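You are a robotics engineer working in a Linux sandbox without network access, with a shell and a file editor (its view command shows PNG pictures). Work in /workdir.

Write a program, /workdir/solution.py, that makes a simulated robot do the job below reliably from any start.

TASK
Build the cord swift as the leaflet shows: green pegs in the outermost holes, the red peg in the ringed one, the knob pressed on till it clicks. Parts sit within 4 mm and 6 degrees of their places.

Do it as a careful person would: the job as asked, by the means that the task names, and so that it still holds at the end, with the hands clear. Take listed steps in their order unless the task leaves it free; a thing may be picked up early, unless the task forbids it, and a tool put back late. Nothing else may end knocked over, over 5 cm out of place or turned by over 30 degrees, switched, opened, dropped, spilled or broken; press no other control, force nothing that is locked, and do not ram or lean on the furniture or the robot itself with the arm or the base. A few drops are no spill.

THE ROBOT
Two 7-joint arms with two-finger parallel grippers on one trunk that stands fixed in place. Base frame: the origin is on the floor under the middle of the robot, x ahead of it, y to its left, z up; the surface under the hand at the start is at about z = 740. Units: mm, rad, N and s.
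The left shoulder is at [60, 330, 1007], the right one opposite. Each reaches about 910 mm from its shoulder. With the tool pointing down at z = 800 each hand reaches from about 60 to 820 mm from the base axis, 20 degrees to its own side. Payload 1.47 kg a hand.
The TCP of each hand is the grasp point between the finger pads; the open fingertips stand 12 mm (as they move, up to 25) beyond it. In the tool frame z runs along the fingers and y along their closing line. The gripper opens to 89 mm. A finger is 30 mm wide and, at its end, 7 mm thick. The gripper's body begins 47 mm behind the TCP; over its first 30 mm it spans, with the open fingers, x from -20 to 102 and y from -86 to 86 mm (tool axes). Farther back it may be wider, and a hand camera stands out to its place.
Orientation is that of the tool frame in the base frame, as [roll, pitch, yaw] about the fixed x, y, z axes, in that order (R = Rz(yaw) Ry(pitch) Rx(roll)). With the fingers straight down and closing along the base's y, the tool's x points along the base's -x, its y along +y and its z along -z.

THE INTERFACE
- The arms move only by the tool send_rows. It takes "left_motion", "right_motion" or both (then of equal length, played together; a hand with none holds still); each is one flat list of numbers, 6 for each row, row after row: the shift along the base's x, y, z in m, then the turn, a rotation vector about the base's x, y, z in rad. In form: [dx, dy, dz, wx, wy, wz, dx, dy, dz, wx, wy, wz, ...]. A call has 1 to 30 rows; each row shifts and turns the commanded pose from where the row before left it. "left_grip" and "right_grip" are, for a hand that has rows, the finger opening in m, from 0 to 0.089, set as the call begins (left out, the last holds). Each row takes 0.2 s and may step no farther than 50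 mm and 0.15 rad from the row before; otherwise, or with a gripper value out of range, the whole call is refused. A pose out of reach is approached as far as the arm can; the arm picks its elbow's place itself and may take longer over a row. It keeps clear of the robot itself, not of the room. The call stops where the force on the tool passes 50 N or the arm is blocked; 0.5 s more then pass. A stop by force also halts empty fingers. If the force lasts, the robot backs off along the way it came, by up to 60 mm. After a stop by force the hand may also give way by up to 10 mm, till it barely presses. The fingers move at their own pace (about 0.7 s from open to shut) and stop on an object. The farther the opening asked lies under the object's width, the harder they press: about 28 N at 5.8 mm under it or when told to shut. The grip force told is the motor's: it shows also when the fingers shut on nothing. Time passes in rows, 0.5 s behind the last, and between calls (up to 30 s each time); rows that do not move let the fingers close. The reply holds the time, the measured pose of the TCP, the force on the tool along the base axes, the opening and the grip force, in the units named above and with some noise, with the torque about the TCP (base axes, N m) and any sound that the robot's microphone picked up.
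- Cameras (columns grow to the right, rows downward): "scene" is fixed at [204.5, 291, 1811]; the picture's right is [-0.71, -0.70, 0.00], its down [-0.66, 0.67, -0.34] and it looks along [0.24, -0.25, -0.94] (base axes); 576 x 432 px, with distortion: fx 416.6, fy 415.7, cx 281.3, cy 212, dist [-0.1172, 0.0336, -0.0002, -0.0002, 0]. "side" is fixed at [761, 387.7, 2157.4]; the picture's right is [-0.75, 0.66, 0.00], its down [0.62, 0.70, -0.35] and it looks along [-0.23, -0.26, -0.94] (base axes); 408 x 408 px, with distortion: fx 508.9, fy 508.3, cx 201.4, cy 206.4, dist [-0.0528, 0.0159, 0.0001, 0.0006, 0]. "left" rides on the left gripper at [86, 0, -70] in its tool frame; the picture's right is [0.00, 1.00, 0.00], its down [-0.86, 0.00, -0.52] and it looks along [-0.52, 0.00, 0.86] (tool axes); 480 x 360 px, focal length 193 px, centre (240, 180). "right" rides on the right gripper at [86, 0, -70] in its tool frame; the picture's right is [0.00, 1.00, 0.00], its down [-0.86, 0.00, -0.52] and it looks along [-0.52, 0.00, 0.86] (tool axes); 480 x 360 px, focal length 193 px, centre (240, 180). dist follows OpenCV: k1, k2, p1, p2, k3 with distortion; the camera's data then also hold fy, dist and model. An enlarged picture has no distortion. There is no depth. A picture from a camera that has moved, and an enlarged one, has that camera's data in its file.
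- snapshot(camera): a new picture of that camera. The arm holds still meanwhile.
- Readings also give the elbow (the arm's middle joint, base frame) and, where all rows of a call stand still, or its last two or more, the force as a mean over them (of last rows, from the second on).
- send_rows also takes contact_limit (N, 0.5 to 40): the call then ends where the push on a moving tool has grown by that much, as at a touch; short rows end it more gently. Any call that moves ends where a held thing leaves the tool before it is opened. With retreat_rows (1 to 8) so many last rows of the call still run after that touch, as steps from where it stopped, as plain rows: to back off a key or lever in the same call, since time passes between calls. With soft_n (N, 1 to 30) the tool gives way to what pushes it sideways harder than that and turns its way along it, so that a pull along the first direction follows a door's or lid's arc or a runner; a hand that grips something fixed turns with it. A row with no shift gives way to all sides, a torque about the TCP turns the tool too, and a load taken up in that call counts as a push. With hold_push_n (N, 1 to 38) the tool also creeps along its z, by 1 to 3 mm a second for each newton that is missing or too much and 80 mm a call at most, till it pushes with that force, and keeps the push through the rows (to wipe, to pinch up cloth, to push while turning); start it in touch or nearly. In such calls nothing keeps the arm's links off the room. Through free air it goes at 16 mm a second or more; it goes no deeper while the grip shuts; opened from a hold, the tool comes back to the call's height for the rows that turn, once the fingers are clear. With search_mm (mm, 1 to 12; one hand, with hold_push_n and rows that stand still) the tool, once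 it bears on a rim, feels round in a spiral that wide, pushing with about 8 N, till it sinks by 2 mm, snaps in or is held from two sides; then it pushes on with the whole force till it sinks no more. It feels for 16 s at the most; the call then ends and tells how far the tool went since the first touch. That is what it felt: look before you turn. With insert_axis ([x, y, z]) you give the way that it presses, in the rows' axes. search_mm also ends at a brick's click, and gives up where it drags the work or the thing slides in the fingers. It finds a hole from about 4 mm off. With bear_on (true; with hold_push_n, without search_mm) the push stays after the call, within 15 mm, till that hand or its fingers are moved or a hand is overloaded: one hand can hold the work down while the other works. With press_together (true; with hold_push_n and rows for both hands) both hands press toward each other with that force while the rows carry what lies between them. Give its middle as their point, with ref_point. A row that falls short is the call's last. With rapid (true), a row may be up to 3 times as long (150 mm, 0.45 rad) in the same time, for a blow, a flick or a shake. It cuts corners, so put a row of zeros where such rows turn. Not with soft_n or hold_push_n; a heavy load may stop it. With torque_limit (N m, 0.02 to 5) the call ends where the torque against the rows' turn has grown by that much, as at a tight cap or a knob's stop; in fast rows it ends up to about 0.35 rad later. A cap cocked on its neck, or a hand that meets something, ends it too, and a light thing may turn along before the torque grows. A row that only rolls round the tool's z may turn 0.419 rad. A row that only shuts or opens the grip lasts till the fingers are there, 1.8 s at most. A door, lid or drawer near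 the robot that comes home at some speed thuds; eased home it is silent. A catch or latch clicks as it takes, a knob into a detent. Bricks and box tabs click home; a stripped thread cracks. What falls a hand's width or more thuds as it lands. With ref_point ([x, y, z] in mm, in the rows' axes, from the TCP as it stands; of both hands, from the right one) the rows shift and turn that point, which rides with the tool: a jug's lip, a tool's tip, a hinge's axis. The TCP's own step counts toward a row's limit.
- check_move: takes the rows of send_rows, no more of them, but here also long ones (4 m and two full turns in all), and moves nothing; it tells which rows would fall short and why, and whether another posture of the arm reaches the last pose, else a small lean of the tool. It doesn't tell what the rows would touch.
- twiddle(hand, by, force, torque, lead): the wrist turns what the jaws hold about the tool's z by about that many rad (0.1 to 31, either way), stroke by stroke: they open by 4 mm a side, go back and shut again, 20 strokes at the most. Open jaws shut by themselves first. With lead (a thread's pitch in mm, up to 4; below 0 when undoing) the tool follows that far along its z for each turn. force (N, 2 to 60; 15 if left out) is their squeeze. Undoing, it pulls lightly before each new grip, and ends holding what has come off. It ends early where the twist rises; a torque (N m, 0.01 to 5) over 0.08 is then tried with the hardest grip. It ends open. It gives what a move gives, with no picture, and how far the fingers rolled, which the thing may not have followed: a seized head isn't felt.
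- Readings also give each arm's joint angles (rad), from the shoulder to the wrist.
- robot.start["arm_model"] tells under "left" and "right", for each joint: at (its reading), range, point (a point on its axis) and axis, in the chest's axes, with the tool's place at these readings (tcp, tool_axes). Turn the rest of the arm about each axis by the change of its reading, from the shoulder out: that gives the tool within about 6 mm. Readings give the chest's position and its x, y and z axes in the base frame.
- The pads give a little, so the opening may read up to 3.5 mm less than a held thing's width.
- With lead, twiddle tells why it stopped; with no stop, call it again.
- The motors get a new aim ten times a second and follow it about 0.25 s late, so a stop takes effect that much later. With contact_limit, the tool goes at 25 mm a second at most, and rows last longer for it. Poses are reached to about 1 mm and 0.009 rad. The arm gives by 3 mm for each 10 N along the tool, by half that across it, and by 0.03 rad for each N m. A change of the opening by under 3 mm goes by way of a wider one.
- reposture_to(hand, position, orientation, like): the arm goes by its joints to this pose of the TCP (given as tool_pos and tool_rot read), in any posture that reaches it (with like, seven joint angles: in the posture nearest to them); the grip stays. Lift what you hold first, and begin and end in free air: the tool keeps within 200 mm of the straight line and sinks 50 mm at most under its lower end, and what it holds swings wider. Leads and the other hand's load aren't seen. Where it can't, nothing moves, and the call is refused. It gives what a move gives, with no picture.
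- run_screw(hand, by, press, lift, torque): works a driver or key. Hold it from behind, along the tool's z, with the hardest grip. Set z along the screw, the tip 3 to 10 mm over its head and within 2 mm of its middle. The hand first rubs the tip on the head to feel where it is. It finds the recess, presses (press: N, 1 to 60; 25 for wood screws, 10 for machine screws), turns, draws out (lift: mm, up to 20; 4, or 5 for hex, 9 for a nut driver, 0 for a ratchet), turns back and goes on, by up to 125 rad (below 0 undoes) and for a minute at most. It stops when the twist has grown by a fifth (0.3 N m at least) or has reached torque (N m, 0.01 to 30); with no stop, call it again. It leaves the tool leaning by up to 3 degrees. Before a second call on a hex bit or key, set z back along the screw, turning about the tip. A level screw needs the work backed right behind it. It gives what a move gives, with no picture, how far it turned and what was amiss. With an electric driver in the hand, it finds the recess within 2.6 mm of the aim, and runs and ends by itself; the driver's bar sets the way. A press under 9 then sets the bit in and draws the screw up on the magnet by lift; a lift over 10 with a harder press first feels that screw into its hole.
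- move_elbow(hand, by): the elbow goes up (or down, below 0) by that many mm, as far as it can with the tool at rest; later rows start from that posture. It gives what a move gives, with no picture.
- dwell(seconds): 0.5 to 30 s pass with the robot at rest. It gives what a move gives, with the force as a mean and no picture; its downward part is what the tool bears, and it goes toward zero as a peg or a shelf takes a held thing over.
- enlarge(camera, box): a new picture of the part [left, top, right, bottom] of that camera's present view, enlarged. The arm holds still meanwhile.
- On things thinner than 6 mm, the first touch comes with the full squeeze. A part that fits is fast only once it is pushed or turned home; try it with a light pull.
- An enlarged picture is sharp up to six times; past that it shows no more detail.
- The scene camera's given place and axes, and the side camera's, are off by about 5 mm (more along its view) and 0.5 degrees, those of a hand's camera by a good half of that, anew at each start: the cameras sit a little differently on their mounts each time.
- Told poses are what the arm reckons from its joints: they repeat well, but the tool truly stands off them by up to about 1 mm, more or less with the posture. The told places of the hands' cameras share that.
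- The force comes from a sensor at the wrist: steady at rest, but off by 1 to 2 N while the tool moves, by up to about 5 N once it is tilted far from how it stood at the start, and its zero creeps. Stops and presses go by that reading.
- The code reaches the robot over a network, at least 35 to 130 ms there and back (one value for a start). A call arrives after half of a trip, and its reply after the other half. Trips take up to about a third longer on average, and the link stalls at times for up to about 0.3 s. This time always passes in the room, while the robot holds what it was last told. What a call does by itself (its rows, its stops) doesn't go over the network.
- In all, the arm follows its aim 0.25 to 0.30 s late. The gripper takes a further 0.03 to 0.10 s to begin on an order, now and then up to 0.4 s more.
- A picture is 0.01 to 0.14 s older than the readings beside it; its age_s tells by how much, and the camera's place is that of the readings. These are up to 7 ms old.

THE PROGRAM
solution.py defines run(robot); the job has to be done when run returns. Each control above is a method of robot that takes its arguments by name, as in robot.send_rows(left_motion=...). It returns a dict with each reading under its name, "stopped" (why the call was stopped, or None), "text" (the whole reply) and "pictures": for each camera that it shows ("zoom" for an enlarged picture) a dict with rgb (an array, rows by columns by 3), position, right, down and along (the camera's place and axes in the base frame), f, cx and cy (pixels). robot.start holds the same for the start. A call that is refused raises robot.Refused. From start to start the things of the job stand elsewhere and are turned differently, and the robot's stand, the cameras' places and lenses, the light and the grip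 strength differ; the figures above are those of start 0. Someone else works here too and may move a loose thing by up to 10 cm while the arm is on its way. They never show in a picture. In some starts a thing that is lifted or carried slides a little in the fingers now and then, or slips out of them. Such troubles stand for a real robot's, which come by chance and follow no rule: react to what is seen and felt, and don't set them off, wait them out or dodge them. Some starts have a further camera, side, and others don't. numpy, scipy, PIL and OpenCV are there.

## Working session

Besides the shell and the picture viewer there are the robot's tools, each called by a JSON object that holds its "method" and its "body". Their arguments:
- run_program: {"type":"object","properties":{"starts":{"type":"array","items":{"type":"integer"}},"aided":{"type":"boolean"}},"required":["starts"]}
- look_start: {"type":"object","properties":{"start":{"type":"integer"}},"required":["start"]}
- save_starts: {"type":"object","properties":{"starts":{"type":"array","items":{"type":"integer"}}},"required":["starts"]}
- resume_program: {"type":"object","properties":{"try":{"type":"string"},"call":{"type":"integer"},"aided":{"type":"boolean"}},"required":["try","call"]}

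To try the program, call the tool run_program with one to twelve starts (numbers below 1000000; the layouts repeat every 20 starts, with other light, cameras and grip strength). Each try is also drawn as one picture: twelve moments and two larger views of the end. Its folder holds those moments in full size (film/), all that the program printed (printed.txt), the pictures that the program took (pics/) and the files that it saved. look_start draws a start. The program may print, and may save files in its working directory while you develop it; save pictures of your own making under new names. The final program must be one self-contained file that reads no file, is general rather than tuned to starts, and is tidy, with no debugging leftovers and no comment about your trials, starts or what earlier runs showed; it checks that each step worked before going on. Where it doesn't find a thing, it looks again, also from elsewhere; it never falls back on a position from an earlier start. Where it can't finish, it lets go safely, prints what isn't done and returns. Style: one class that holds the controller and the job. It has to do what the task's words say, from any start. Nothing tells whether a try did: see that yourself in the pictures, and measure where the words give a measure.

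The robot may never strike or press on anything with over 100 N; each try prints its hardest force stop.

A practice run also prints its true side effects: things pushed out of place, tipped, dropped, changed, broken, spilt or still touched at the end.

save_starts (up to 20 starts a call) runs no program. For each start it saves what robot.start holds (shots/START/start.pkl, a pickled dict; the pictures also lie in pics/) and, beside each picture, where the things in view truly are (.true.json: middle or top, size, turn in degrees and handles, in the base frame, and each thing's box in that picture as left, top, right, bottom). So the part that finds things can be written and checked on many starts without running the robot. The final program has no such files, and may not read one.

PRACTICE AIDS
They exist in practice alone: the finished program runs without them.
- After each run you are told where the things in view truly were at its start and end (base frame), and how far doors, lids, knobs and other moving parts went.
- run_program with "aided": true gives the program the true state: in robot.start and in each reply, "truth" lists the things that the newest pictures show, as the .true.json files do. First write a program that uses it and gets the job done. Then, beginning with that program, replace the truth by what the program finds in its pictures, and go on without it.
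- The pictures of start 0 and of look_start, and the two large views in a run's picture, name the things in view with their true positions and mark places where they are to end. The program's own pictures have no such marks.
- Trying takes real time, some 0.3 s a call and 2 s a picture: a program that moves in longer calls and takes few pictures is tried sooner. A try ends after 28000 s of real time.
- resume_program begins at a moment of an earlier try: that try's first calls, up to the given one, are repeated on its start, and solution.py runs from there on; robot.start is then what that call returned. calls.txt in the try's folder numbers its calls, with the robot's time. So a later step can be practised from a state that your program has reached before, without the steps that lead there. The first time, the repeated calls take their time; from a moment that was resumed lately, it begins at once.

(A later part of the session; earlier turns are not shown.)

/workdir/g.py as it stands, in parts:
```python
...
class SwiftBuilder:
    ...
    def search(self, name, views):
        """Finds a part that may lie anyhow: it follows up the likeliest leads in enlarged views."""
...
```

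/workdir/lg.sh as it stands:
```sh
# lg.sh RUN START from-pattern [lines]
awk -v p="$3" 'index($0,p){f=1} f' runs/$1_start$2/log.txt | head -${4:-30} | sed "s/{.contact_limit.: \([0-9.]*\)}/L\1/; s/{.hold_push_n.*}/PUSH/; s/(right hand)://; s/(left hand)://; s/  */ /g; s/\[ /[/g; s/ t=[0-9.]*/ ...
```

{"method": "run_program", "body": {"starts": [300,301,302,303,304,305,306,307], "aided": true}}

```text
start 300: the program ran to its end; ended at 533 s after 356 calls; force stops 0; side effects: none; picture: runs/025_start300/film.png
truly, at the start (base frame, mm): pale swift foot middle [485.0, 78.0, 754.0], turned 155.0 degrees; dark swift foot middle [437.0, 223.0, 754.0], turned -11.0 degrees; white spacer middle [296.0, 41.0, 750.0], turned 30.0 degrees; pale swift arm middle [566.0, 397.0, 750.0], turned -33.0 degrees; dark swift arm middle [435.0, -177.0, 750.0], turned 11.0 degrees; long green peg middle [450.0, -278.0, 803.0], turned -95.0 degrees; long green peg middle [498.0, -282.0, 803.0], turned -95.0 degrees; long green peg middle [593.0, -290.0, 803.0], turned -95.0 degrees; long green peg middle [641.0, -294.0, 803.0], turned -95.0 degrees; short red peg middle [545.0, -286.0, 778.0], turned -95.0 degrees; brass collar middle [254.0, -352.0, 745.0], turned -178.0 degrees; steel axle middle [689.0, -298.0, 792.0], turned -95.0 degrees; yellow ball knob middle [387.0, -375.0, 754.0], turned 74.0 degrees; peg block middle [569.0, -288.0, 754.0], turned -5.0 degrees; cord swift leaflet middle [759.0, 49.0, 873.0], turned -89.0 degrees
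truly, at the end (base frame, mm): pale swift foot middle [439.0, 29.0, 754.0], turned -135.0 degrees; dark swift foot middle [439.0, 29.0, 754.0], turned -45.0 degrees; white spacer middle [439.0, 30.0, 778.0], turned 3.0 degrees; pale swift arm middle [440.0, 29.0, 798.0], turned -135.0 degrees; dark swift arm middle [440.0, 29.0, 798.0], turned 134.0 degrees; long green peg middle [327.0, -84.0, 849.0], turned -48.0 degrees; long green peg middle [553.0, 142.0, 849.0], turned -76.0 degrees; long green peg middle [328.0, 143.0, 849.0], turned -13.0 degrees; long green peg middle [552.0, -85.0, 849.0], turned -110.0 degrees; short red peg middle [384.0, 86.0, 824.0], turned -145.0 degrees; brass collar middle [440.0, 30.0, 813.0], turned -119.0 degrees; steel axle middle [439.0, 29.0, 787.0], turned -56.0 degrees; yellow ball knob middle [440.0, 30.0, 833.0], turned 137.0 degrees
The swift is built.

start 301: the program ran to its end; ended at 590 s after 414 calls; force stops 0; side effects: none; picture: runs/025_start301/film.png
truly, at the start (base frame, mm): pale swift foot middle [706.0, -16.0, 754.0], turned -176.0 degrees; dark swift foot middle [598.0, 224.0, 754.0], turned 6.0 degrees; white spacer middle [746.0, 125.0, 750.0], turned 178.0 degrees; pale swift arm middle [720.0, 392.0, 750.0], turned -22.0 degrees; dark swift arm middle [655.0, -146.0, 750.0], turned -10.0 degrees; long green peg middle [484.0, -255.0, 803.0], turned -107.0 degrees; long green peg middle [530.0, -269.0, 803.0], turned -107.0 degrees; long green peg middle [622.0, -298.0, 803.0], turned -107.0 degrees; long green peg middle [668.0, -312.0, 803.0], turned -107.0 degrees; short red peg middle [576.0, -283.0, 778.0], turned -107.0 degrees; brass collar middle [522.0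, 146.0, 745.0], turned -67.0 degrees; steel axle middle [714.0, -326.0, 792.0], turned -107.0 degrees; yellow ball knob middle [627.0, 53.0, 754.0], turned -49.0 degrees; peg block middle [599.0, -291.0, 754.0], turned -17.0 degrees
truly, at the end (base frame, mm): pale swift foot middle [599.0, -90.0, 754.0], turned 120.0 degrees; dark swift foot middle [599.0, -89.0, 754.0], turned 30.0 degrees; white spacer middle [600.0, -89.0, 778.0], turned 135.0 degrees; pale swift arm middle [601.0, -89.0, 798.0], turned -61.0 degrees; dark swift arm middle [601.0, -89.0, 798.0], turned 29.0 degrees; long green peg middle [679.0, -228.0, 849.0], turned -85.0 degrees; long green peg middle [523.0, 51.0, 849.0], turned -78.0 degrees; long green peg middle [741.0, -11.0, 849.0], turned -50.0 degrees; long green peg middle [461.0, -167.0, 849.0], turned -132.0 degrees; short red peg middle [671.0, -50.0, 824.0], turned -49.0 degrees; brass collar middle [601.0, -89.0, 813.0], turned -83.0 degrees; steel axle middle [600.0, -89.0, 787.0], turned -72.0 degrees; yellow ball knob middle [602.0, -88.0, 833.0], turned -16.0 degrees
The swift is built.

start 302: the program ran to its end; ended at 719 s after 482 calls; force stops 0; side effects: none; picture: runs/025_start302/film.png
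truly, at the start (base frame, mm): pale swift foot middle [651.0, 76.0, 754.0], turned -82.0 degrees; dark swift foot middle [651.0, 543.0, 754.0], turned -1.0 degrees; white spacer middle [612.0, 347.0, 750.0], turned -174.0 degrees; pale swift arm middle [656.0, 452.0, 750.0], turned 10.0 degrees; dark swift arm middle [749.0, 59.0, 750.0], turned -89.0 degrees; long green peg middle [490.0, -205.0, 803.0], turned -109.0 degrees; long green peg middle [536.0, -220.0, 803.0], turned -109.0 degrees; long green peg middle [627.0, -251.0, 803.0], turned -109.0 degrees; long green peg middle [672.0, -266.0, 803.0], turned -109.0 degrees; short red peg middle [581.0, -235.0, 778.0], turned -109.0 degrees; brass collar middle [619.0, -116.0, 745.0], turned -100.0 degrees; steel axle middle [717.0, -281.0, 792.0], turned -109.0 degrees; yellow ball knob middle [552.0, -11.0, 754.0], turned 12.0 degrees; peg block middle [604.0, -243.0, 754.0], turned -19.0 degrees
truly, at the end (base frame, mm): pale swift foot middle [561.0, 0.0, 754.0], turned 135.0 degrees; dark swift foot middle [561.0, 0.0, 754.0], turned 45.0 degrees; white spacer middle [561.0, 0.0, 778.0], turned 148.0 degrees; pale swift arm middle [562.0, 0.0, 798.0], turned -46.0 degrees; dark swift arm middle [562.0, 0.0, 798.0], turned 44.0 degrees; long green peg middle [674.0, -114.0, 849.0], turned -80.0 degrees; long green peg middle [450.0, 114.0, 849.0], turned -79.0 degrees; long green peg middle [677.0, 112.0, 849.0], turned -48.0 degrees; long green peg middle [448.0, -112.0, 849.0], turned -91.0 degrees; short red peg middle [619.0, 56.0, 824.0], turned -73.0 degrees; brass collar middle [562.0, 0.0, 813.0], turned -115.0 degrees; steel axle middle [561.0, 0.0, 787.0], turned -78.0 degrees; yellow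 ball knob middle [562.0, 0.0, 833.0], turned -40.0 degrees
Trouble: the pale foot has slipped out of the fingers
The swift is built.

start 303: the program ran to its end; ended at 691 s after 457 calls; force stops 0; side effects: none; picture: runs/025_start303/film.png
truly, at the start (base frame, mm): pale swift foot middle [652.0, 164.0, 754.0], turned 3.0 degrees; dark swift foot middle [657.0, 269.0, 754.0], turned -3.0 degrees; white spacer middle [487.0, 69.0, 750.0], turned -28.0 degrees; pale swift arm middle [705.0, 440.0, 750.0], turned -177.0 degrees; dark swift arm middle [678.0, -163.0, 750.0], turned -4.0 degrees; long green peg middle [506.0, -243.0, 803.0], turned -89.0 degrees; long green peg middle [554.0, -242.0, 803.0], turned -89.0 degrees; long green peg middle [650.0, -241.0, 803.0], turned -89.0 degrees; long green peg middle [698.0, -241.0, 803.0], turned -89.0 degrees; short red peg middle [602.0, -242.0, 778.0], turned -89.0 degrees; brass collar middle [796.0, 52.0, 745.0], turned -25.0 degrees; steel axle middle [746.0, -240.0, 792.0], turned -89.0 degrees; yellow ball knob middle [533.0, -383.0, 754.0], turned -172.0 degrees; peg block middle [626.0, -241.0, 754.0], turned 1.0 degrees
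truly, at the end (base frame, mm): pale swift foot middle [576.0, 21.0, 754.0], turned 44.0 degrees; dark swift foot middle [577.0, 21.0, 754.0], turned -46.0 degrees; white spacer middle [577.0, 21.0, 778.0], turned -11.0 degrees; pale swift arm middle [577.0, 20.0, 798.0], turned -135.0 degrees; dark swift arm middle [577.0, 20.0, 798.0], turned -45.0 degrees; long green peg middle [690.0, 133.0, 849.0], turned -165.0 degrees; long green peg middle [463.0, -92.0, 849.0], turned -71.0 degrees; long green peg middle [689.0, -93.0, 849.0], turned -79.0 degrees; long green peg middle [464.0, 134.0, 849.0], turned -6.0 degrees; short red peg middle [633.0, -36.0, 824.0], turned -58.0 degrees; brass collar middle [577.0, 20.0, 813.0], turned 20.0 degrees; steel axle middle [577.0, 21.0, 787.0], turned -60.0 degrees; yellow ball knob middle [577.0, 20.0, 833.0], turned -149.0 degrees
Trouble: the dark foot is not where it was
The swift is built.

start 304: the program ran to its end; ended at 560 s after 385 calls; force stops 0; side effects: none; picture: runs/025_start304/film.png
truly, at the start (base frame, mm): pale swift foot middle [512.0, 41.0, 754.0], turned -88.0 degrees; dark swift foot middle [477.0, 271.0, 754.0], turned -4.0 degrees; white spacer middle [328.0, 19.0, 750.0], turned -178.0 degrees; pale swift arm middle [487.0, 422.0, 750.0], turned 171.0 degrees; dark swift arm middle [420.0, 42.0, 750.0], turned -80.0 degrees; long green peg middle [429.0, -265.0, 803.0], turned -107.0 degrees; long green peg middle [475.0, -279.0, 803.0], turned -107.0 degrees; long green peg middle [567.0, -307.0, 803.0], turned -107.0 degrees; long green peg middle [613.0, -322.0, 803.0], turned -107.0 degrees; short red peg middle [521.0, -293.0, 778.0], turned -107.0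 degrees; brass collar middle [502.0, 341.0, 745.0], turned 60.0 degrees; steel axle middle [659.0, -336.0, 792.0], turned -107.0 degrees; yellow ball knob middle [621.0, -49.0, 754.0], turned 0.0 degrees; cord swift leaflet middle [792.0, 69.0, 873.0], turned -83.0 degrees
truly, at the end (base frame, mm): pale swift foot middle [464.0, -28.0, 754.0], turned -60.0 degrees; dark swift foot middle [464.0, -28.0, 754.0], turned 30.0 degrees; white spacer middle [464.0, -28.0, 778.0], turned 163.0 degrees; pale swift arm middle [465.0, -28.0, 798.0], turned 120.0 degrees; dark swift arm middle [465.0, -28.0, 798.0], turned 30.0 degrees; long green peg middle [546.0, -165.0, 849.0], turned -73.0 degrees; long green peg middle [383.0, 110.0, 849.0], turned -60.0 degrees; long green peg middle [603.0, 54.0, 849.0], turned -66.0 degrees; long green peg middle [327.0, -109.0, 849.0], turned -64.0 degrees; short red peg middle [534.0, 13.0, 824.0], turned -45.0 degrees; brass collar middle [465.0, -28.0, 813.0], turned 73.0 degrees; steel axle middle [464.0, -28.0, 787.0], turned -59.0 degrees; yellow ball knob middle [465.0, -27.0, 833.0], turned 45.0 degrees
The swift is built.

start 305: the program ran to its end; ended at 552 s after 381 calls; force stops 0; side effects: none; picture: runs/025_start305/film.png
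truly, at the start (base frame, mm): pale swift foot middle [502.0, -105.0, 754.0], turned -82.0 degrees; dark swift foot middle [487.0, 215.0, 754.0], turned 5.0 degrees; white spacer middle [654.0, 62.0, 750.0], turned 74.0 degrees; pale swift arm middle [481.0, 316.0, 750.0], turned 171.0 degrees; dark swift arm middle [535.0, -306.0, 750.0], turned -3.0 degrees; long green peg middle [445.0, -407.0, 803.0], turned -82.0 degrees; long green peg middle [492.0, -400.0, 803.0], turned -82.0 degrees; long green peg middle [587.0, -387.0, 803.0], turned -82.0 degrees; long green peg middle [635.0, -381.0, 803.0], turned -82.0 degrees; short red peg middle [540.0, -394.0, 778.0], turned -82.0 degrees; brass collar middle [608.0, -93.0, 745.0], turned 17.0 degrees; steel axle middle [683.0, -374.0, 792.0], turned -82.0 degrees; yellow ball knob middle [414.0, -79.0, 754.0], turned 7.0 degrees; peg block middle [564.0, -391.0, 754.0], turned 8.0 degrees
truly, at the end (base frame, mm): pale swift foot middle [525.0, 12.0, 754.0], turned -15.0 degrees; dark swift foot middle [525.0, 12.0, 754.0], turned -105.0 degrees; white spacer middle [526.0, 12.0, 778.0], turned 113.0 degrees; pale swift arm middle [525.0, 12.0, 798.0], turned 165.0 degrees; dark swift arm middle [525.0, 12.0, 798.0], turned 75.0 degrees; long green peg middle [680.0, -30.0, 849.0], turned -66.0 degrees; long green peg middle [371.0, 54.0, 849.0], turned -54.0 degrees; long green peg middle [568.0, 166.0, 849.0], turned -52.0 degrees; long green peg middle [483.0, -142.0, 849.0], turned -45.0 degrees; short red peg middle [547.0, 89.0, 824.0], turned -73.0 degrees; brass collar middle [525.0, 12.0, 813.0], turned -12.0 degrees; steel axle middle [525.0, 12.0, 787.0], turned -71.0 degrees; yellow ball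 knob middle [525.0, 12.0, 833.0], turned -24.0 degrees
The swift is built.

start 306: the program ran to its end; ended at 629 s after 376 calls; force stops 0; side effects: none; picture: runs/025_start306/film.png
truly, at the start (base frame, mm): pale swift foot middle [727.0, 173.0, 754.0], turned 65.0 degrees; dark swift foot middle [586.0, 517.0, 754.0], turned -180.0 degrees; white spacer middle [599.0, 163.0, 750.0], turned 85.0 degrees; pale swift arm middle [628.0, 366.0, 750.0], turned 8.0 degrees; dark swift arm middle [669.0, -131.0, 750.0], turned -1.0 degrees; long green peg middle [602.0, -198.0, 803.0], turned -99.0 degrees; long green peg middle [649.0, -206.0, 803.0], turned -99.0 degrees; long green peg middle [744.0, -221.0, 803.0], turned -99.0 degrees; long green peg middle [791.0, -229.0, 803.0], turned -99.0 degrees; short red peg middle [696.0, -213.0, 778.0], turned -99.0 degrees; brass collar middle [590.0, -14.0, 745.0], turned 54.0 degrees; steel axle middle [838.0, -237.0, 792.0], turned -99.0 degrees; yellow ball knob middle [686.0, -19.0, 754.0], turned -158.0 degrees; peg block middle [720.0, -217.0, 754.0], turned -9.0 degrees
truly, at the end (base frame, mm): pale swift foot middle [556.0, -5.0, 754.0], turned -45.0 degrees; dark swift foot middle [556.0, -5.0, 754.0], turned -135.0 degrees; white spacer middle [555.0, -5.0, 778.0], turned 59.0 degrees; pale swift arm middle [585.0, 160.0, 756.0], turned -19.0 degrees; dark swift arm middle [678.0, -345.0, 750.0], turned 0.0 degrees; long green peg middle [602.0, -198.0, 803.0], turned -99.0 degrees; long green peg middle [649.0, -206.0, 803.0], turned -99.0 degrees; long green peg middle [744.0, -221.0, 803.0], turned -99.0 degrees; long green peg middle [791.0, -229.0, 803.0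], turned -99.0 degrees; short red peg middle [696.0, -213.0, 778.0], turned -99.0 degrees; brass collar middle [497.0, -225.0, 745.0], turned 6.0 degrees; steel axle middle [555.0, -5.0, 787.0], turned -15.0 degrees; yellow ball knob middle [686.0, -19.0, 754.0], turned -158.0 degrees
Trouble: the pale arm has slipped out of the fingers
Trouble: the pale arm was not found
Trouble: the pale arm was not found
Trouble: the pale arm was not found
Trouble: the pale arm was not found
Not put on: pale arm, dark arm, collar, knob, green peg 1, green peg 2, green peg 3, green peg 4, red peg.

start 307: the program ran to its end; ended at 637 s after 444 calls; force stops 0; side effects: none; picture: runs/025_start307/film.png
truly, at the start (base frame, mm): pale swift foot middle [613.0, 0.0, 754.0], turned 66.0 degrees; dark swift foot middle [501.0, 221.0, 754.0], turned -1.0 degrees; white spacer middle [486.0, -149.0, 750.0], turned -80.0 degrees; pale swift arm middle [568.0, 334.0, 750.0], turned 170.0 degrees; dark swift arm middle [679.0, -262.0, 750.0], turned 8.0 degrees; long green peg middle [514.0, -367.0, 803.0], turned -115.0 degrees; long green peg middle [558.0, -388.0, 803.0], turned -115.0 degrees; long green peg middle [644.0, -429.0, 803.0], turned -115.0 degrees; long green peg middle [688.0, -450.0, 803.0], turned -115.0 degrees; short red peg middle [601.0, -408.0, 778.0], turned -115.0 degrees; brass collar middle [492.0, 23.0, 745.0], turned 40.0 degrees; steel axle middle [731.0, -470.0, 792.0], turned -115.0 degrees; yellow ball knob middle [406.0, 85.0, 754.0], turned 83.0 degrees; cord swift leaflet middle [850.0, 52.0, 873.0], turned -97.0 degrees
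truly, at the end (base frame, mm): pale swift foot middle [517.0, -107.0, 754.0], turned 60.0 degrees; dark swift foot middle [517.0, -106.0, 754.0], turned -30.0 degrees; white spacer middle [518.0, -107.0, 778.0], turned -34.0 degrees; pale swift arm middle [518.0, -107.0, 798.0], turned -121.0 degrees; dark swift arm middle [518.0, -107.0, 798.0], turned -31.0 degrees; long green peg middle [601.0, 30.0, 849.0], turned -47.0 degrees; long green peg middle [436.0, -244.0, 849.0], turned -67.0 degrees; long green peg middle [655.0, -190.0, 849.0], turned -86.0 degrees; long green peg middle [382.0, -24.0, 849.0], turned -71.0 degrees; short red peg middle [587.0, -148.0, 824.0], turned -104.0 degrees; brass collar middle [519.0, -107.0, 813.0], turned 62.0 degrees; steel axle middle [518.0, -107.0, 787.0], turned -51.0 degrees; yellow ball knob middle [519.0, -107.0, 833.0], turned 58.0 degrees
Trouble: the pale arm has slipped out of the fingers
The swift is built.
```

```bash
cd /workdir; grep -l "BUG\|leant" runs/025_*/log.txt; grep -h "^END" runs/025_*/log.txt; sh lg.sh 025 306 "TAKE pale arm" 70 170
```

```text
END 13 835 74 533.0 wallgap 236 MB 427
END 13 958 79 590.0 wallgap 229 MB 440
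END 13 1108 132 718.9 wallgap 229 MB 475
END 13 1105 126 690.5 wallgap 225 MB 442
END 13 890 85 560.4 wallgap 203 MB 430
END 13 870 75 552.1 wallgap 139 MB 434
END 4 987 226 629.4 wallgap 250 MB 487
END 13 1009 113 637.2 wallgap 144 MB 436
TAKE pale arm #169 l p=[554.2 -4.9 853.9] F=[-0.7 0. 0.1] w62.3 cost 6.0 tilt -0.00 yaw 0.14 open 45 at [-44. 0. 28.]
 truth pale swift arm [628.0, 366.0, 750.0] 8.0 0 [740.0, 760.0]
 fit#64 pale arm q=0.74 d=[1.2 -0.2 0. ] r=[-0. -0. 0.2] mid=[628.6 365.2 750. ] yaw=8.3 lean=0
 #178 l p=[584.1 358.7 767.2] F=[-0.3 0.1 0.1] w31.9 e=[0. 0. 0.] 
LEAVE pale arm #178 ('dark foot', 43)
 #180 l p=[524.8 33. 885.9] F=[-0.2 0.1 -0.2] w0.0 stopped in row 10 the held thing left the tool; the commanded pose is now the measured one
TROUBLE RuntimeError('the pale arm has slipped out of the fingers') #180
SURVEY #182
 fit#65 other q=0.60 d=[-0.7 0.1 0. ] r=[0. 0. 0.1] mid=[555.1 -4.8 754. ] yaw=-45.0 lean=0
 fit#66 pale arm q=0.26 d=[-1.3 1.9 0. ] r=[0. -0. 0.] mid=[593.4 158.3 750. ] yaw=-18.7 lean=0
 fit#67 pale arm q=0.29 d=[1.1 1. 0. ] r=[0. 0. 0.2] mid=[751.3 -233.2 750. ] yaw=-9.6 lean=0
 fit#68 dark arm q=0.60 d=[-1. 3.5 0. ] r=[-0. 0. 1.] mid=[677. -344.5 750. ] yaw=0.2 lean=0
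 fit#69 dark arm q=0.27 d=[1.5 1.1 0. ] r=[-0. -0. 0.1] mid=[712.7 -203.2 750. ] yaw=-9.7 lean=0
 fit#70 block q=0.57 d=[-3.7 1.5 0. ] r=[-0. 0. -0.3] mid=[719.6 -216.9 754. ] yaw=-9.6 lean=0
 fit#71 block q=0.27 d=[-0.6 7.8 0. ] r=[0. 0. 4.] mid=[623.5 157.4 754. ] yaw=-19.1 lean=0
 fit#72 collar q=0.38 d=[-2.4 1.6 0. ] r=[-0. 0. 0.8] mid=[684.6 -19.4 745. ] yaw=0.8 lean=0
 fit#73 collar q=0.73 d=[1.2 0.2 0. ] r=[-0. 0. -0.7] mid=[496.2 -224.8 745. ] yaw=-0.7 lean=0
 fit#74 knob q=0.74 d=[-0.2 -0.7 0. ] r=[-0. 0. 3.4] mid=[683.8 -21.7 753.5] yaw=3.4 lean=0
SEARCH pale arm #200 snap 1
 fit#75 pale arm q=0.20 d=[0.6 0.1 0.7] r=[2.2 -0.1 0.4] mid=[554.9 -5.9 798.7] yaw=-44.7 lean=2
 hunt [605.0, 156.0, 752.0] 4 0.6
 hunt [591.0, 160.0, 753.0] 8 0.4
 presence pale arm 0.33 290
 hunt [480.0, 207.0, 752.0] 2 0.05
 truth pale swift arm [585.0, 160.0, 756.0] -19.0 90 [740.0, 772.0]
 NOTFOUND pale arm
 missing ['pale arm']
TROUBLE RuntimeError('the pale arm was not found') #226
SURVEY #226
 fit#76 other q=0.60 d=[-0.9 -0.2 0. ] r=[0. -0. -0.1] mid=[554.4 -4.3 754. ] yaw=-45.1 lean=0
 fit#77 pale arm q=0.25 d=[-2.9 2.8 0. ] r=[0. -0. -0.1] mid=[592.2 159.6 750. ] yaw=-18.8 lean=0
 fit#78 pale arm q=0.30 d=[0.9 0.6 0. ] r=[0. -0. 0.3] mid=[751. -233.6 750. ] yaw=-9.4 lean=0
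 fit#79 dark arm q=0.59 d=[-1.2 4. -0. ] r=[-0. 0. 1.1] mid=[676.9 -344. 750. ] yaw=0.3 lean=0
 fit#80 dark arm q=0.31 d=[-1. -0.1 0. ] r=[-0. -0. 0.] mid=[710. -203.9 750. ] yaw=-9.8 lean=0
 fit#81 block q=0.58 d=[-4. 1.8 0. ] r=[-0. 0. -0.2] mid=[719.3 -216.5 754. ] yaw=-9.4 lean=0
 fit#82 block q=0.28 d=[-0.7 7.6 0. ] r=[0. 0. 4.] mid=[623.3 157.2 754. ] yaw=-19.2 lean=0
 fit#83 collar q=0.41 d=[-2.7 2.4 0. ] r=[-0. 0. 2.7] mid=[684.3 -18.6 745. ] yaw=2.7 lean=0
 fit#84 collar q=0.71 d=[0.9 0.1 0. ] r=[-0. -0. 3.5] mid=[495.9 -224.9 745. ] yaw=3.5 lean=0
 fit#85 knob q=0.63 d=[-0.2 0.3 0. ] r=[0. -0. 5.7] mid=[683.8 -20.7 753.5] yaw=5.7 lean=0
SEARCH pale arm #244 snap 3
 fit#86 pale arm q=0.21 d=[1.4 -0.9 -3.3] r=[-7.1 0.1 -0.4] mid=[555.1 -5.5 794.6] yaw=-45.5 lean=7
 hunt [608.0, 154.0, 753.0] 9 0.62
 hunt [562.0, 170.0, 753.0] 7 0.42
 presence pale arm 0.45 290
 hunt [478.0, 203.0, 757.0] 2 0.08
 truth pale swift arm [585.0, 160.0, 756.0] -19.0 90 [740.0, 772.0]
 NOTFOUND pale arm
 missing ['pale arm']
TROUBLE RuntimeError('the pale arm was not found') #270
SURVEY #270
 fit#87 other q=0.56 d=[0. 0.6 0. ] r=[0. 0. 0.1] mid=[554.8 -3.9 754. ] yaw=-44.9 lean=0
 fit#88 pale arm q=0.27 d=[-1.5 0.6 0. ] r=[0. -0. -0.1] mid=[592.8 157.1 750. ] yaw=-18.8 lean=0
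 fit#89 pale arm q=0.27 d=[0.6 2. 0. ] r=[0. 0. -0.8] mid=[726.9 -229.1 750. ] yaw=-8.3 lean=0
 fit#90 dark arm q=0.62 d=[-0.9 3.7 0. ] r=[0. 0. 1.] mid=[677.1 -344.3 750. ] yaw=0.1 lean=0
 fit#91 dark arm q=0.33 d=[-0.2 2.6 -0. ] r=[-0. -0. 0.2] mid=[747.3 -207.4 750. ] yaw=-9.6 lean=0
 fit#92 block q=0.58 d=[-0.9 2.2 0. ] r=[-0. 0. -0.2] mid=[719.4 -216.7 754. ] yaw=-9.4 lean=0
 fit#93 block q=0.28 d=[-0.6 8. 0. ] r=[0. 0. 4.1] mid=[623.6 157.6 754. ] yaw=-19.1 lean=0
 fit#94 collar q=0.41 d=[-2. 0.2 0. ] r=[-0. 0. 1.9] mid=[685. -20.8 745. ] yaw=1.9 lean=0
 fit#95 collar q=0.67 d=[-2.1 0.4 0. ] r=[-0. -0. -1.1] mid=[495.9 -224.6 745. ] yaw=-1.1 lean=0
 fit#96 knob q=0.81 d=[-3.3 0.2 0. ] r=[-0. -0. 2.3] mid=[683.7 -20.8 753.5] yaw=2.3 lean=0
SEARCH pale arm #288 snap 5
 fit#97 pale arm q=0.22 d=[1.1 -0.3 -1.6] r=[-10.2 -0.1 -0.1] mid=[556.1 -4.2 796.2] yaw=-45.2 lean=10
 hunt [587.0, 160.0, 756.0] 8 0.59
 hunt [565.0, 167.0, 755.0] 7 0.42
 presence pale arm 0.28 290
 hunt [551.0, -49.0, 757.0] 1 0.04
 truth pale swift arm [585.0, 160.0, 756.0] -19.0 90 [740.0, 772.0]
 NOTFOUND pale arm
 missing ['pale arm']
TROUBLE RuntimeError('the pale arm was not found') #314
```

View /workdir/runs/025_start306/film.png

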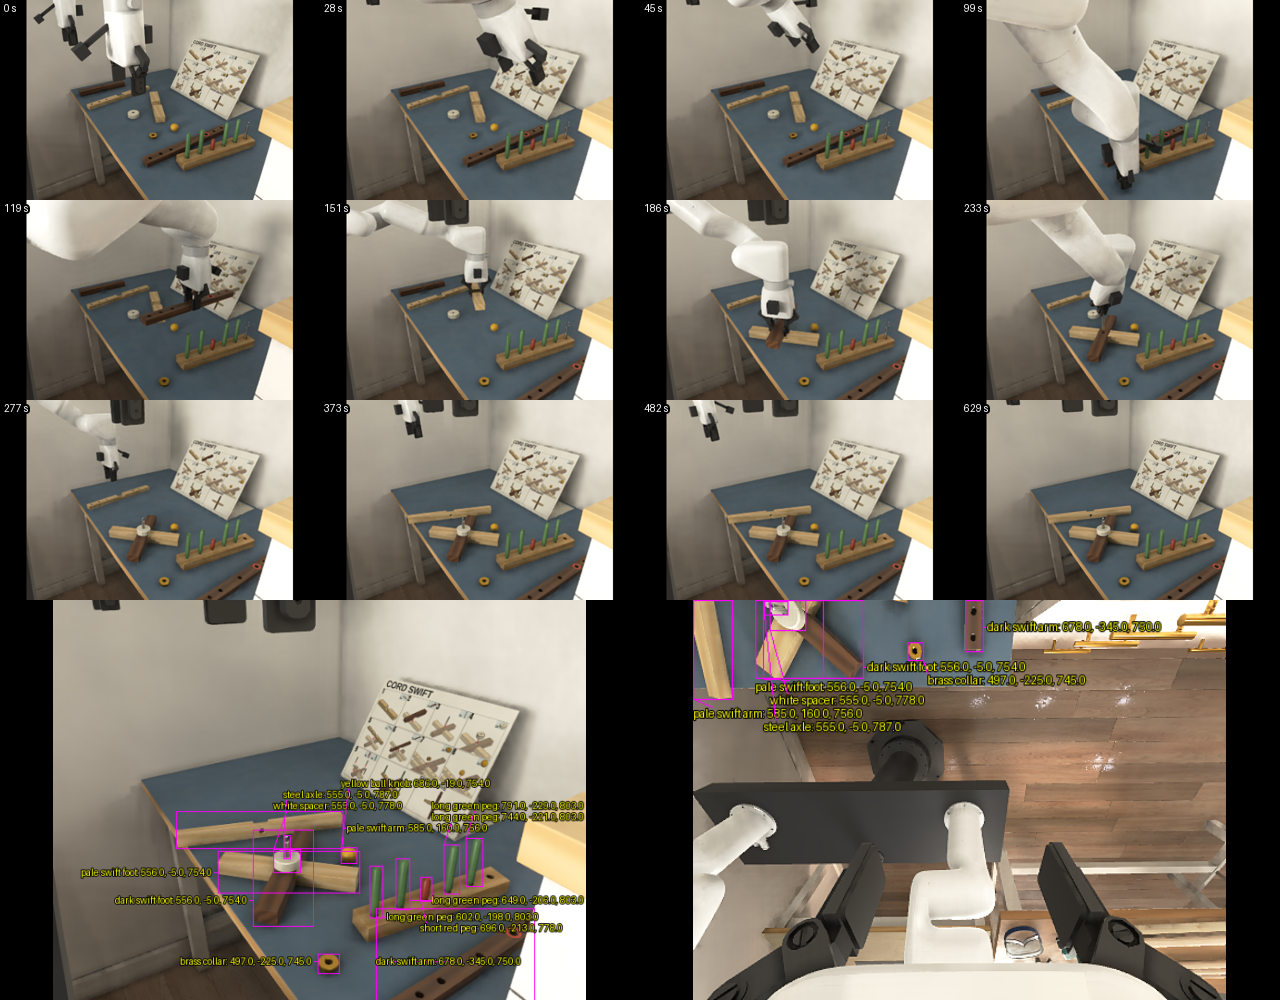

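```bash
cd /workdir && for f in runs/0{14,15,16,17,18,19,20,21,22,23,24,25}_*/log.txt; do grep -H "has slipped out" $f | cut -c1-110; done 2>/dev/null | sed 's/runs.//; s/.log.txt:TROUBLE RuntimeError//' ; ls runs | sed 's/_.*//' | uniq -c | tr '\n' ' '; echo; echo "bars after drops:"; grep -h -A0 "truth .* swift \(arm\|foot\)" runs/0{19,20,21,22,23,24,25}_*/log.txt | awk '{t=$(NF-2); if (t>3) print $2,$4,t}' | sort | uniq -c | sort -k4 -n | tail -40
```

```text
015_start16('the green peg 1 has slipped out of the fingers') #233
015_start8('the pale foot has slipped out of the fingers') #41
016_start11('the green peg 1 has slipped out of the fingers') #315
016_start5('the pale arm has slipped out of the fingers') #129
016_start5('the pale arm has slipped out of the fingers') #184
023_start185('the pale foot has slipped out of the fingers') #101
025_start302('the pale foot has slipped out of the fingers') #89
025_start306('the pale arm has slipped out of the fingers') #180
025_start307('the pale arm has slipped out of the fingers') #150
      1 002       1 003       1 004       1 005       1 006       1 007       8 008       1 009      12 010       1 011       1 012       1 013      12 014       8 015      10 016       1 017       1 018       8 023       8 024       8 025 
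bars after drops:grep: runs/019_*/log.txt: No such file or directory
grep: runs/020_*/log.txt: No such file or directory
grep: runs/021_*/log.txt: No such file or directory
grep: runs/022_*/log.txt: No such file or directory
awk: cmd. line:1: (FILENAME=- FNR=2) fatal: attempt to access field -1
```

```bash
cd /workdir && cat q8.py q6.py fv.py dbg.py t7.py; cat ed.py
```

```text
# replay whole searches offline with the recorded close tours: python q8.py RUN...
import fv,sys,glob,numpy as np,g as G,time
from g import *
np.set_printoptions(precision=0,suppress=True,linewidth=200)
import os; ONLY=os.environ.get("ONLY")
for run in sys.argv[1:]:
  for d in sorted(glob.glob('runs/'+run+'*')):
    try: V,F,S=fv.load(d)
    except Exception: continue
    seen=Counter()
    for k,s in enumerate(S):
        n=s['tag']
        if n=='survey': continue
        seen[n]+=1
        if seen[n]>2 or (ONLY and ONLY not in n): continue
        form=SHAPES[n]; vs=[fv.view(V,i) for i in s['views']]
        end=S[k+1]['view'] if k+1<len(S) else len(V)
        cl=[i for i in range(s['view'],end) if V[i]['focal']>200]; N=len(vs)
        tours=[cl[i:i+N] for i in range(0,len(cl),N)]
        class B(SwiftBuilder):
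            def tour(b,points=None):
                if not tours: raise RuntimeError('no tour')
                def miss(t): return np.median([norm(project(fv.view(V,i),points.mean(0)[None])[0]-(240,180)) for i in t])
                return [fv.view(V,i) for i in min(tours,key=miss)]
            def presence(b,n,p,vs):
                r=super().presence(n,p,vs); c=[len(outline(v,SHAPES[n],p,b.covers([n]))[0]) for v in vs]; a=[len(outline(v,SHAPES[n],p,[])[0]) for v in vs]; b.q.append((round(float(r),2),sum(k>=8 for k in c),round(sum(c)/max(sum(a),1),2))); return r
        b=B(SimpleNamespace(start={})); b.table=s['table']; b.pose=dict(s['pose']); b.built=list(s['built']); b.site=s['site']; b.q=[]
        t=time.time()
        try: b.search(n,vs)
        except RuntimeError: pass
        tr=[(t['centre'],t['tilt']) for v in s['views'] for t in V[v]['truth'] or [] if n.split()[0] in t['name'] and n.rstrip(' 1234').split()[-1] in t['name']]
        if n in b.pose:
            m=(b.pose[n]@form.middle)[:3,3]; c,tl=min(tr,key=lambda t:norm(m-t[0])) if tr else (m*0,-1)
            print(d[5:],k,n,b.q,'err',m-c,'lean',round(np.degrees(lean(b.pose[n]))),tl,'z',c[2],f'{time.time()-t:.0f}s',flush=True)
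        else: print(d[5:],k,n,b.q,'NOTFOUND',tr[-1:],flush=True)
# close views of a search: python q6.py RUN SNAP
import fv,sys,numpy as np,off,cv2
V,F,S=fv.load(sys.argv[1]); T=[]
for k in map(int,sys.argv[2:]):
    s=S[k]
    T+=[cv2.imdecode(V[i]['jpg'],1)[:,:,::-1].copy() for i in range(s['view'],min(len(V),s['view']+16)) if V[i]['focal']>200]
off.sheet(T,4,size=(360,270))
# view fits: python fv.py RUN idx...
import sys,pickle,glob,numpy as np,cv2
from types import SimpleNamespace
import g as G, off
def load(run):
    d=glob.glob(f'runs/{run}')[0] if not run.startswith('runs') else run
    return pickle.load(open(d+'/fits.pkl','rb'))
def view(V,i,covers=None):
    v=V[i]; return SimpleNamespace(rgb=cv2.imdecode(v['jpg'],1).astype('f4'),pose=v['pose'],focal=v['focal'],centre=v['centre'],edges={},colours=None,covers=list(v['covers'] if covers is None else covers),id=i)
if __name__=='__main__':
    V,F,S=load(sys.argv[1]); T=[]
    for k in map(int,sys.argv[2:]):
        f=F[k]
        for i,c in f['views'][:6 if len(sys.argv)==3 else 2]:
            v=view(V,i,c); im=off.draw(G,v,[(f['form'] or G.SHAPES[f['name']],f['out'],f['covers'])],k=2)
            cv2.putText(im,f"{k} {f['name']} {f['share']:.2f}",(5,25),0,.8,(0,255,255),2); T.append(cv2.resize(im,(480,360),interpolation=cv2.INTER_AREA))
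    off.sheet(T,min(len(T),4 if len(T)>6 else 2 if len(T)<5 else 3))
import pickle,cv2,numpy as np
from types import SimpleNamespace
from scipy.spatial.transform import Rotation
def told(p):
    T=np.eye(4); R=np.c_[p['right'],p['down'],p['along']]; T[:3,:3]=Rotation.from_matrix(R).as_matrix(); T[:3,3]=p['position']; return T
def mkview(p,fix=np.eye(4),off=.5):
    return SimpleNamespace(rgb=p['rgb'].astype('f4'),pose=told(p)@fix,f=p['f'],centre=np.array([p['cx'],p['cy']])-off,maps={})
def tool(st,h):
    T=np.eye(4);T[:3,3]=st[h+'_tool_pos']; T[:3,:3]=Rotation.from_euler('xyz',st[h+'_tool_rot']).as_matrix(); return T
def draw(G,view,shape,pose,covers=(),k=1,im=None,gamma=.7):
    if im is None:
        im=cv2.resize((255*(view.rgb[:,:,::-1]/255)**gamma).astype('u1'),None,fx=k,fy=k,interpolation=cv2.INTER_CUBIC)
    P,n,rim=G.outline(view,shape,pose,covers)
    if len(P):
        for u in G.project(view,G.apply(pose,P))[0]:
            cv2.circle(im,tuple(np.round(((u+.5)*k-.5)*8).astype(int)),6,(255,0,255),-1,cv2.LINE_AA,3)
    return im
def sheet(t,n,fn='v/a.png',size=None):
    if size: t=[cv2.resize(x,size,interpolation=cv2.INTER_AREA) for x in t]
    t=list(t)+[np.zeros_like(t[0])]*(-len(t)%n)
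    cv2.imwrite(fn,np.vstack([np.hstack(t[i:i+n]) for i in range(0,len(t),n)]))
# planner + kinematics dry run
from fake import *; import sys,time
np.set_printoptions(precision=2,suppress=True,linewidth=200)
class Dry(SwiftBuilder):
    def upthrust(s,h): return 0
    def fit(s,n,p,*a): return p,1
    def track(s,*a): return 1
    def look_at_load(s,*a): return []
    def look_closely(s,*a): return [0,0]
    def look(s,*a): return 0
    def settled(s,n,p,v): return p
    def grab(s,n,g):
        s.robot.obj=SHAPES[n].size[1]; s.robot.tag=n; s.out+=f" {n[0]}{n.split()[-1][:2]}:{g.hand[0]}{g.cost:.0f}"; return super().grab(n,g)
    def shift(s,n,spot): s.out+=' MOVE'; super().shift(n,spot)
    def park(s,h):
        k=len(s.robot.rec); super().park(h)
        for r in s.robot.rec[k:]:
            if r.kind=='rp': s.pc=min(s.pc,clearances(apply(r.T,hand_skin(round(r.w))),s.obstacles(s.pose)).min())
def make(n):
    R=Fake(n); B=Dry(R); B.out=''; B.pc=999; B.table,B.pose=pickle.load(open(f'v/scene{n%20}.pkl','rb'))
    for h in SIDE: B.unfold(h); B.park(h); B.mount[h]=np.eye(4)
    R.rec=[]; R.rps=0
    return B
def report(B):
    R=B.robot; wall=B.table.pose[1,3]+B.table.size[1]/2
    r=min((r for r in R.rec if r.h=='left'),key=lambda r:wall-r.P[3,1],default=R.rec[0]); aa=min(R.rec[::2],key=lambda r:gap(spine(r.T,r.P),spine(r.To,r.Po)))
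    hg=min(gap(apply(r.T,hand_skin(round(r.w))),apply(r.To,hand_skin(89))) for r in sorted(R.rec,key=lambda r:norm((r.T-r.To)[:3,3]))[:40])
    return f"hands {hg:.0f} elbow {wall-r.P[3,1]:.0f}({r.tag[:7]} {r.kind}) arms {gap(spine(aa.T,aa.P),spine(aa.To,aa.Po)):.0f} park {B.pc:.0f} q3 {max(abs(r.q[2]) for r in R.rec):.1f} q5 {max(abs(r.q[4]) for r in R.rec):.1f} q7 {max(abs(r.q[6]) for r in R.rec):.1f} rp {R.rps} short {[r.tag for r in R.rec if r.kind=='short']}"
if __name__=='__main__':
  for n in map(int,sys.argv[1:]):
    B=make(n)
    try:
        B.tour()
        while B.to_do(): B.advance(B.to_do()[0])
        B.stand_clear()
    except RuntimeError as e: B.out+=' FAIL '+str(e)
    print(n,report(B),B.out if 'FAIL' in B.out else '',flush=True)
import sys
def edit(fn,*pairs):
    s=open('/workdir/'+fn).read()
    for a,b in zip(pairs[::2],pairs[1::2]):
        assert s.count(a)==1,(s.count(a),a)
        s=s.replace(a,b)
    open('/workdir/'+fn,'w').write(s)
```

```bash
cd /workdir && grep -h "truth .* swift \(arm\|foot\)" runs/0{23,24,25}_*/log.txt | python3 -c "
import sys,re,collections
c=collections.Counter()
for l in sys.stdin:
    m=re.search(r'truth (.*) \[(.*)\] (\S+) (\S+) \[',l)
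    if m and int(m[4])>3: c[(m[1],m[2],m[4])]+=1
for k in c: print(k,c[k])
"; grep -h "INJECT drop" runs/0{23,24}_*/log.txt | awk '{print $3,$4}' | sed 's/ #.*//' | sort | uniq -c; grep -H "FOUND\|truth" runs/0{23,24}_*/log.txt | grep -B1 "FOUND" | grep "knob\|collar\|spacer" | grep truth | cut -c6-140
```

```text
('pale swift foot', '529.0, -121.0, 780.0', '14') 2
('dark swift foot', '498.0, 9.0, 806.0', '5') 1
('pale swift arm', '409.0, 49.0, 865.0', '4') 1
('dark swift foot', '528.0, 50.0, 773.0', '19') 4
('dark swift foot', '529.0, 50.0, 772.0', '19') 3
('pale swift arm', '505.0, 147.0, 774.0', '8') 2
('dark swift foot', '559.0, -2.0, 807.0', '5') 1
('pale swift arm', '585.0, 160.0, 756.0', '90') 4
('dark swift foot', '517.0, -106.0, 807.0', '4') 1
      4 axle
      4 collar
      1 dark arm
      2 dark foot
      9 green peg
      7 knob
      2 pale arm
      2 pale foot
      5 red peg
      6 spacer
023_start100/log.txt:    truth brass collar [254.0, -352.0, 745.0] -177.0 0 [740.0, 750.0]
023_start100/log.txt:    truth brass collar [254.0, -352.0, 745.0] -177.0 0 [740.0, 750.0]
023_start100/log.txt:    truth brass collar [254.0, -352.0, 745.0] -177.0 0 [740.0, 750.0]
023_start100/log.txt:    truth brass collar [254.0, -352.0, 745.0] -177.0 0 [740.0, 750.0]
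023_start100/log.txt:    truth brass collar [264.0, -361.0, 745.0] -160.0 0 [740.0, 750.0]
023_start100/log.txt:    truth brass collar [264.0, -361.0, 745.0] -160.0 0 [740.0, 750.0]
023_start100/log.txt:    truth yellow ball knob [387.0, -375.0, 754.0] 70.0 0 [740.0, 767.0]
023_start109/log.txt:    truth brass collar [638.0, 159.0, 745.0] -75.0 0 [740.0, 750.0]
023_start116/log.txt:    truth white spacer [554.0, 389.0, 750.0] 59.0 0 [740.0, 760.0]
023_start116/log.txt:    truth yellow ball knob [410.0, -280.0, 754.0] 25.0 0 [740.0, 767.0]
023_start126/log.txt:    truth white spacer [599.0, 164.0, 750.0] 81.0 0 [740.0, 760.0]
023_start185/log.txt:    truth brass collar [608.0, -90.0, 745.0] 14.0 0 [740.0, 750.0]
023_start185/log.txt:    truth yellow ball knob [328.0, -111.0, 754.0] 12.0 0 [740.0, 767.0]
023_start185/log.txt:    truth yellow ball knob [328.0, -111.0, 754.0] 12.0 0 [740.0, 767.0]
023_start185/log.txt:    truth yellow ball knob [461.0, 46.0, 754.0] -94.0 131 [728.0, 779.0]
023_start185/log.txt:    truth yellow ball knob [461.0, 46.0, 754.0] -94.0 131 [728.0, 779.0]
023_start185/log.txt:    truth yellow ball knob [461.0, 46.0, 754.0] -94.0 131 [728.0, 779.0]
023_start185/log.txt:    truth yellow ball knob [461.0, 46.0, 754.0] -94.0 131 [728.0, 779.0]
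023_start185/log.txt:    truth yellow ball knob [461.0, 46.0, 754.0] -94.0 131 [728.0, 779.0]
023_start185/log.txt:    truth yellow ball knob [461.0, 46.0, 754.0] -94.0 131 [728.0, 779.0]
023_start185/log.txt:    truth yellow ball knob [461.0, 46.0, 754.0] -94.0 131 [728.0, 779.0]
023_start185/log.txt:    truth yellow ball knob [461.0, 46.0, 754.0] -94.0 131 [728.0, 779.0]
023_start185/log.txt:    truth yellow ball knob [461.0, 46.0, 754.0] -94.0 131 [728.0, 779.0]
023_start47/log.txt:    truth white spacer [393.0, -304.0, 750.0] -97.0 0 [740.0, 760.0]
024_start201/log.txt:    truth white spacer [747.0, 129.0, 750.0] 175.0 0 [740.0, 760.0]
024_start202/log.txt:    truth yellow ball knob [523.0, -80.0, 754.0] 21.0 0 [740.0, 767.0]
024_start202/log.txt:    truth yellow ball knob [523.0, -80.0, 754.0] 21.0 0 [740.0, 767.0]
024_start202/log.txt:    truth yellow ball knob [545.0, -27.0, 756.0] 59.0 75 [735.0, 778.0]
024_start202/log.txt:    truth yellow ball knob [545.0, -27.0, 756.0] 59.0 75 [735.0, 778.0]
024_start202/log.txt:    truth yellow ball knob [547.0, -24.0, 756.0] 58.0 75 [735.0, 778.0]
024_start202/log.txt:    truth yellow ball knob [547.0, -24.0, 756.0] 58.0 75 [735.0, 778.0]
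024_start202/log.txt:    truth yellow ball knob [547.0, -24.0, 756.0] 58.0 75 [735.0, 778.0]
024_start202/log.txt:    truth yellow ball knob [547.0, -24.0, 756.0] 58.0 75 [735.0, 778.0]
024_start202/log.txt:    truth yellow ball knob [547.0, -24.0, 756.0] 58.0 75 [735.0, 778.0]
024_start202/log.txt:    truth yellow ball knob [547.0, -24.0, 756.0] 58.0 75 [735.0, 778.0]
024_start202/log.txt:    truth yellow ball knob [547.0, -23.0, 756.0] 57.0 75 [735.0, 778.0]
024_start202/log.txt:    truth yellow ball knob [547.0, -23.0, 756.0] 57.0 75 [735.0, 778.0]
024_start202/log.txt:    truth yellow ball knob [547.0, -23.0, 756.0] 57.0 75 [735.0, 778.0]
024_start203/log.txt:    truth white spacer [434.0, -120.0, 750.0] 7.0 180 [740.0, 760.0]
024_start203/log.txt:    truth yellow ball knob [538.0, -62.0, 754.0] 151.0 0 [740.0, 767.0]
024_start203/log.txt:    truth yellow ball knob [575.0, 28.0, 833.0] -69.0 0 [819.0, 846.0]
024_start208/log.txt:    truth white spacer [570.0, -4.0, 778.0] -77.0 0 [768.0, 788.0]
024_start208/log.txt:    truth yellow ball knob [695.0, -40.0, 754.0] 176.0 0 [740.0, 767.0]
024_start213/log.txt:    truth yellow ball knob [464.0, -95.0, 754.0] 117.0 0 [740.0, 767.0]
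024_start213/log.txt:    truth yellow ball knob [518.0, 56.0, 833.0] 68.0 1 [819.0, 847.0]
024_start213/log.txt:    truth yellow ball knob [518.0, 56.0, 833.0] 68.0 1 [819.0, 847.0]
024_start213/log.txt:    truth yellow ball knob [518.0, 56.0, 833.0] 68.0 1 [819.0, 847.0]
024_start213/log.txt:    truth yellow ball knob [518.0, 56.0, 833.0] 68.0 1 [819.0, 847.0]
024_start214/log.txt:    truth brass collar [519.0, 233.0, 745.0] 65.0 0 [740.0, 750.0]
024_start214/log.txt:    truth yellow ball knob [490.0, -354.0, 754.0] -178.0 0 [740.0, 767.0]
```

```bash
cd /workdir && python q6.py 025_start306 1
```

```text
(no output)
```

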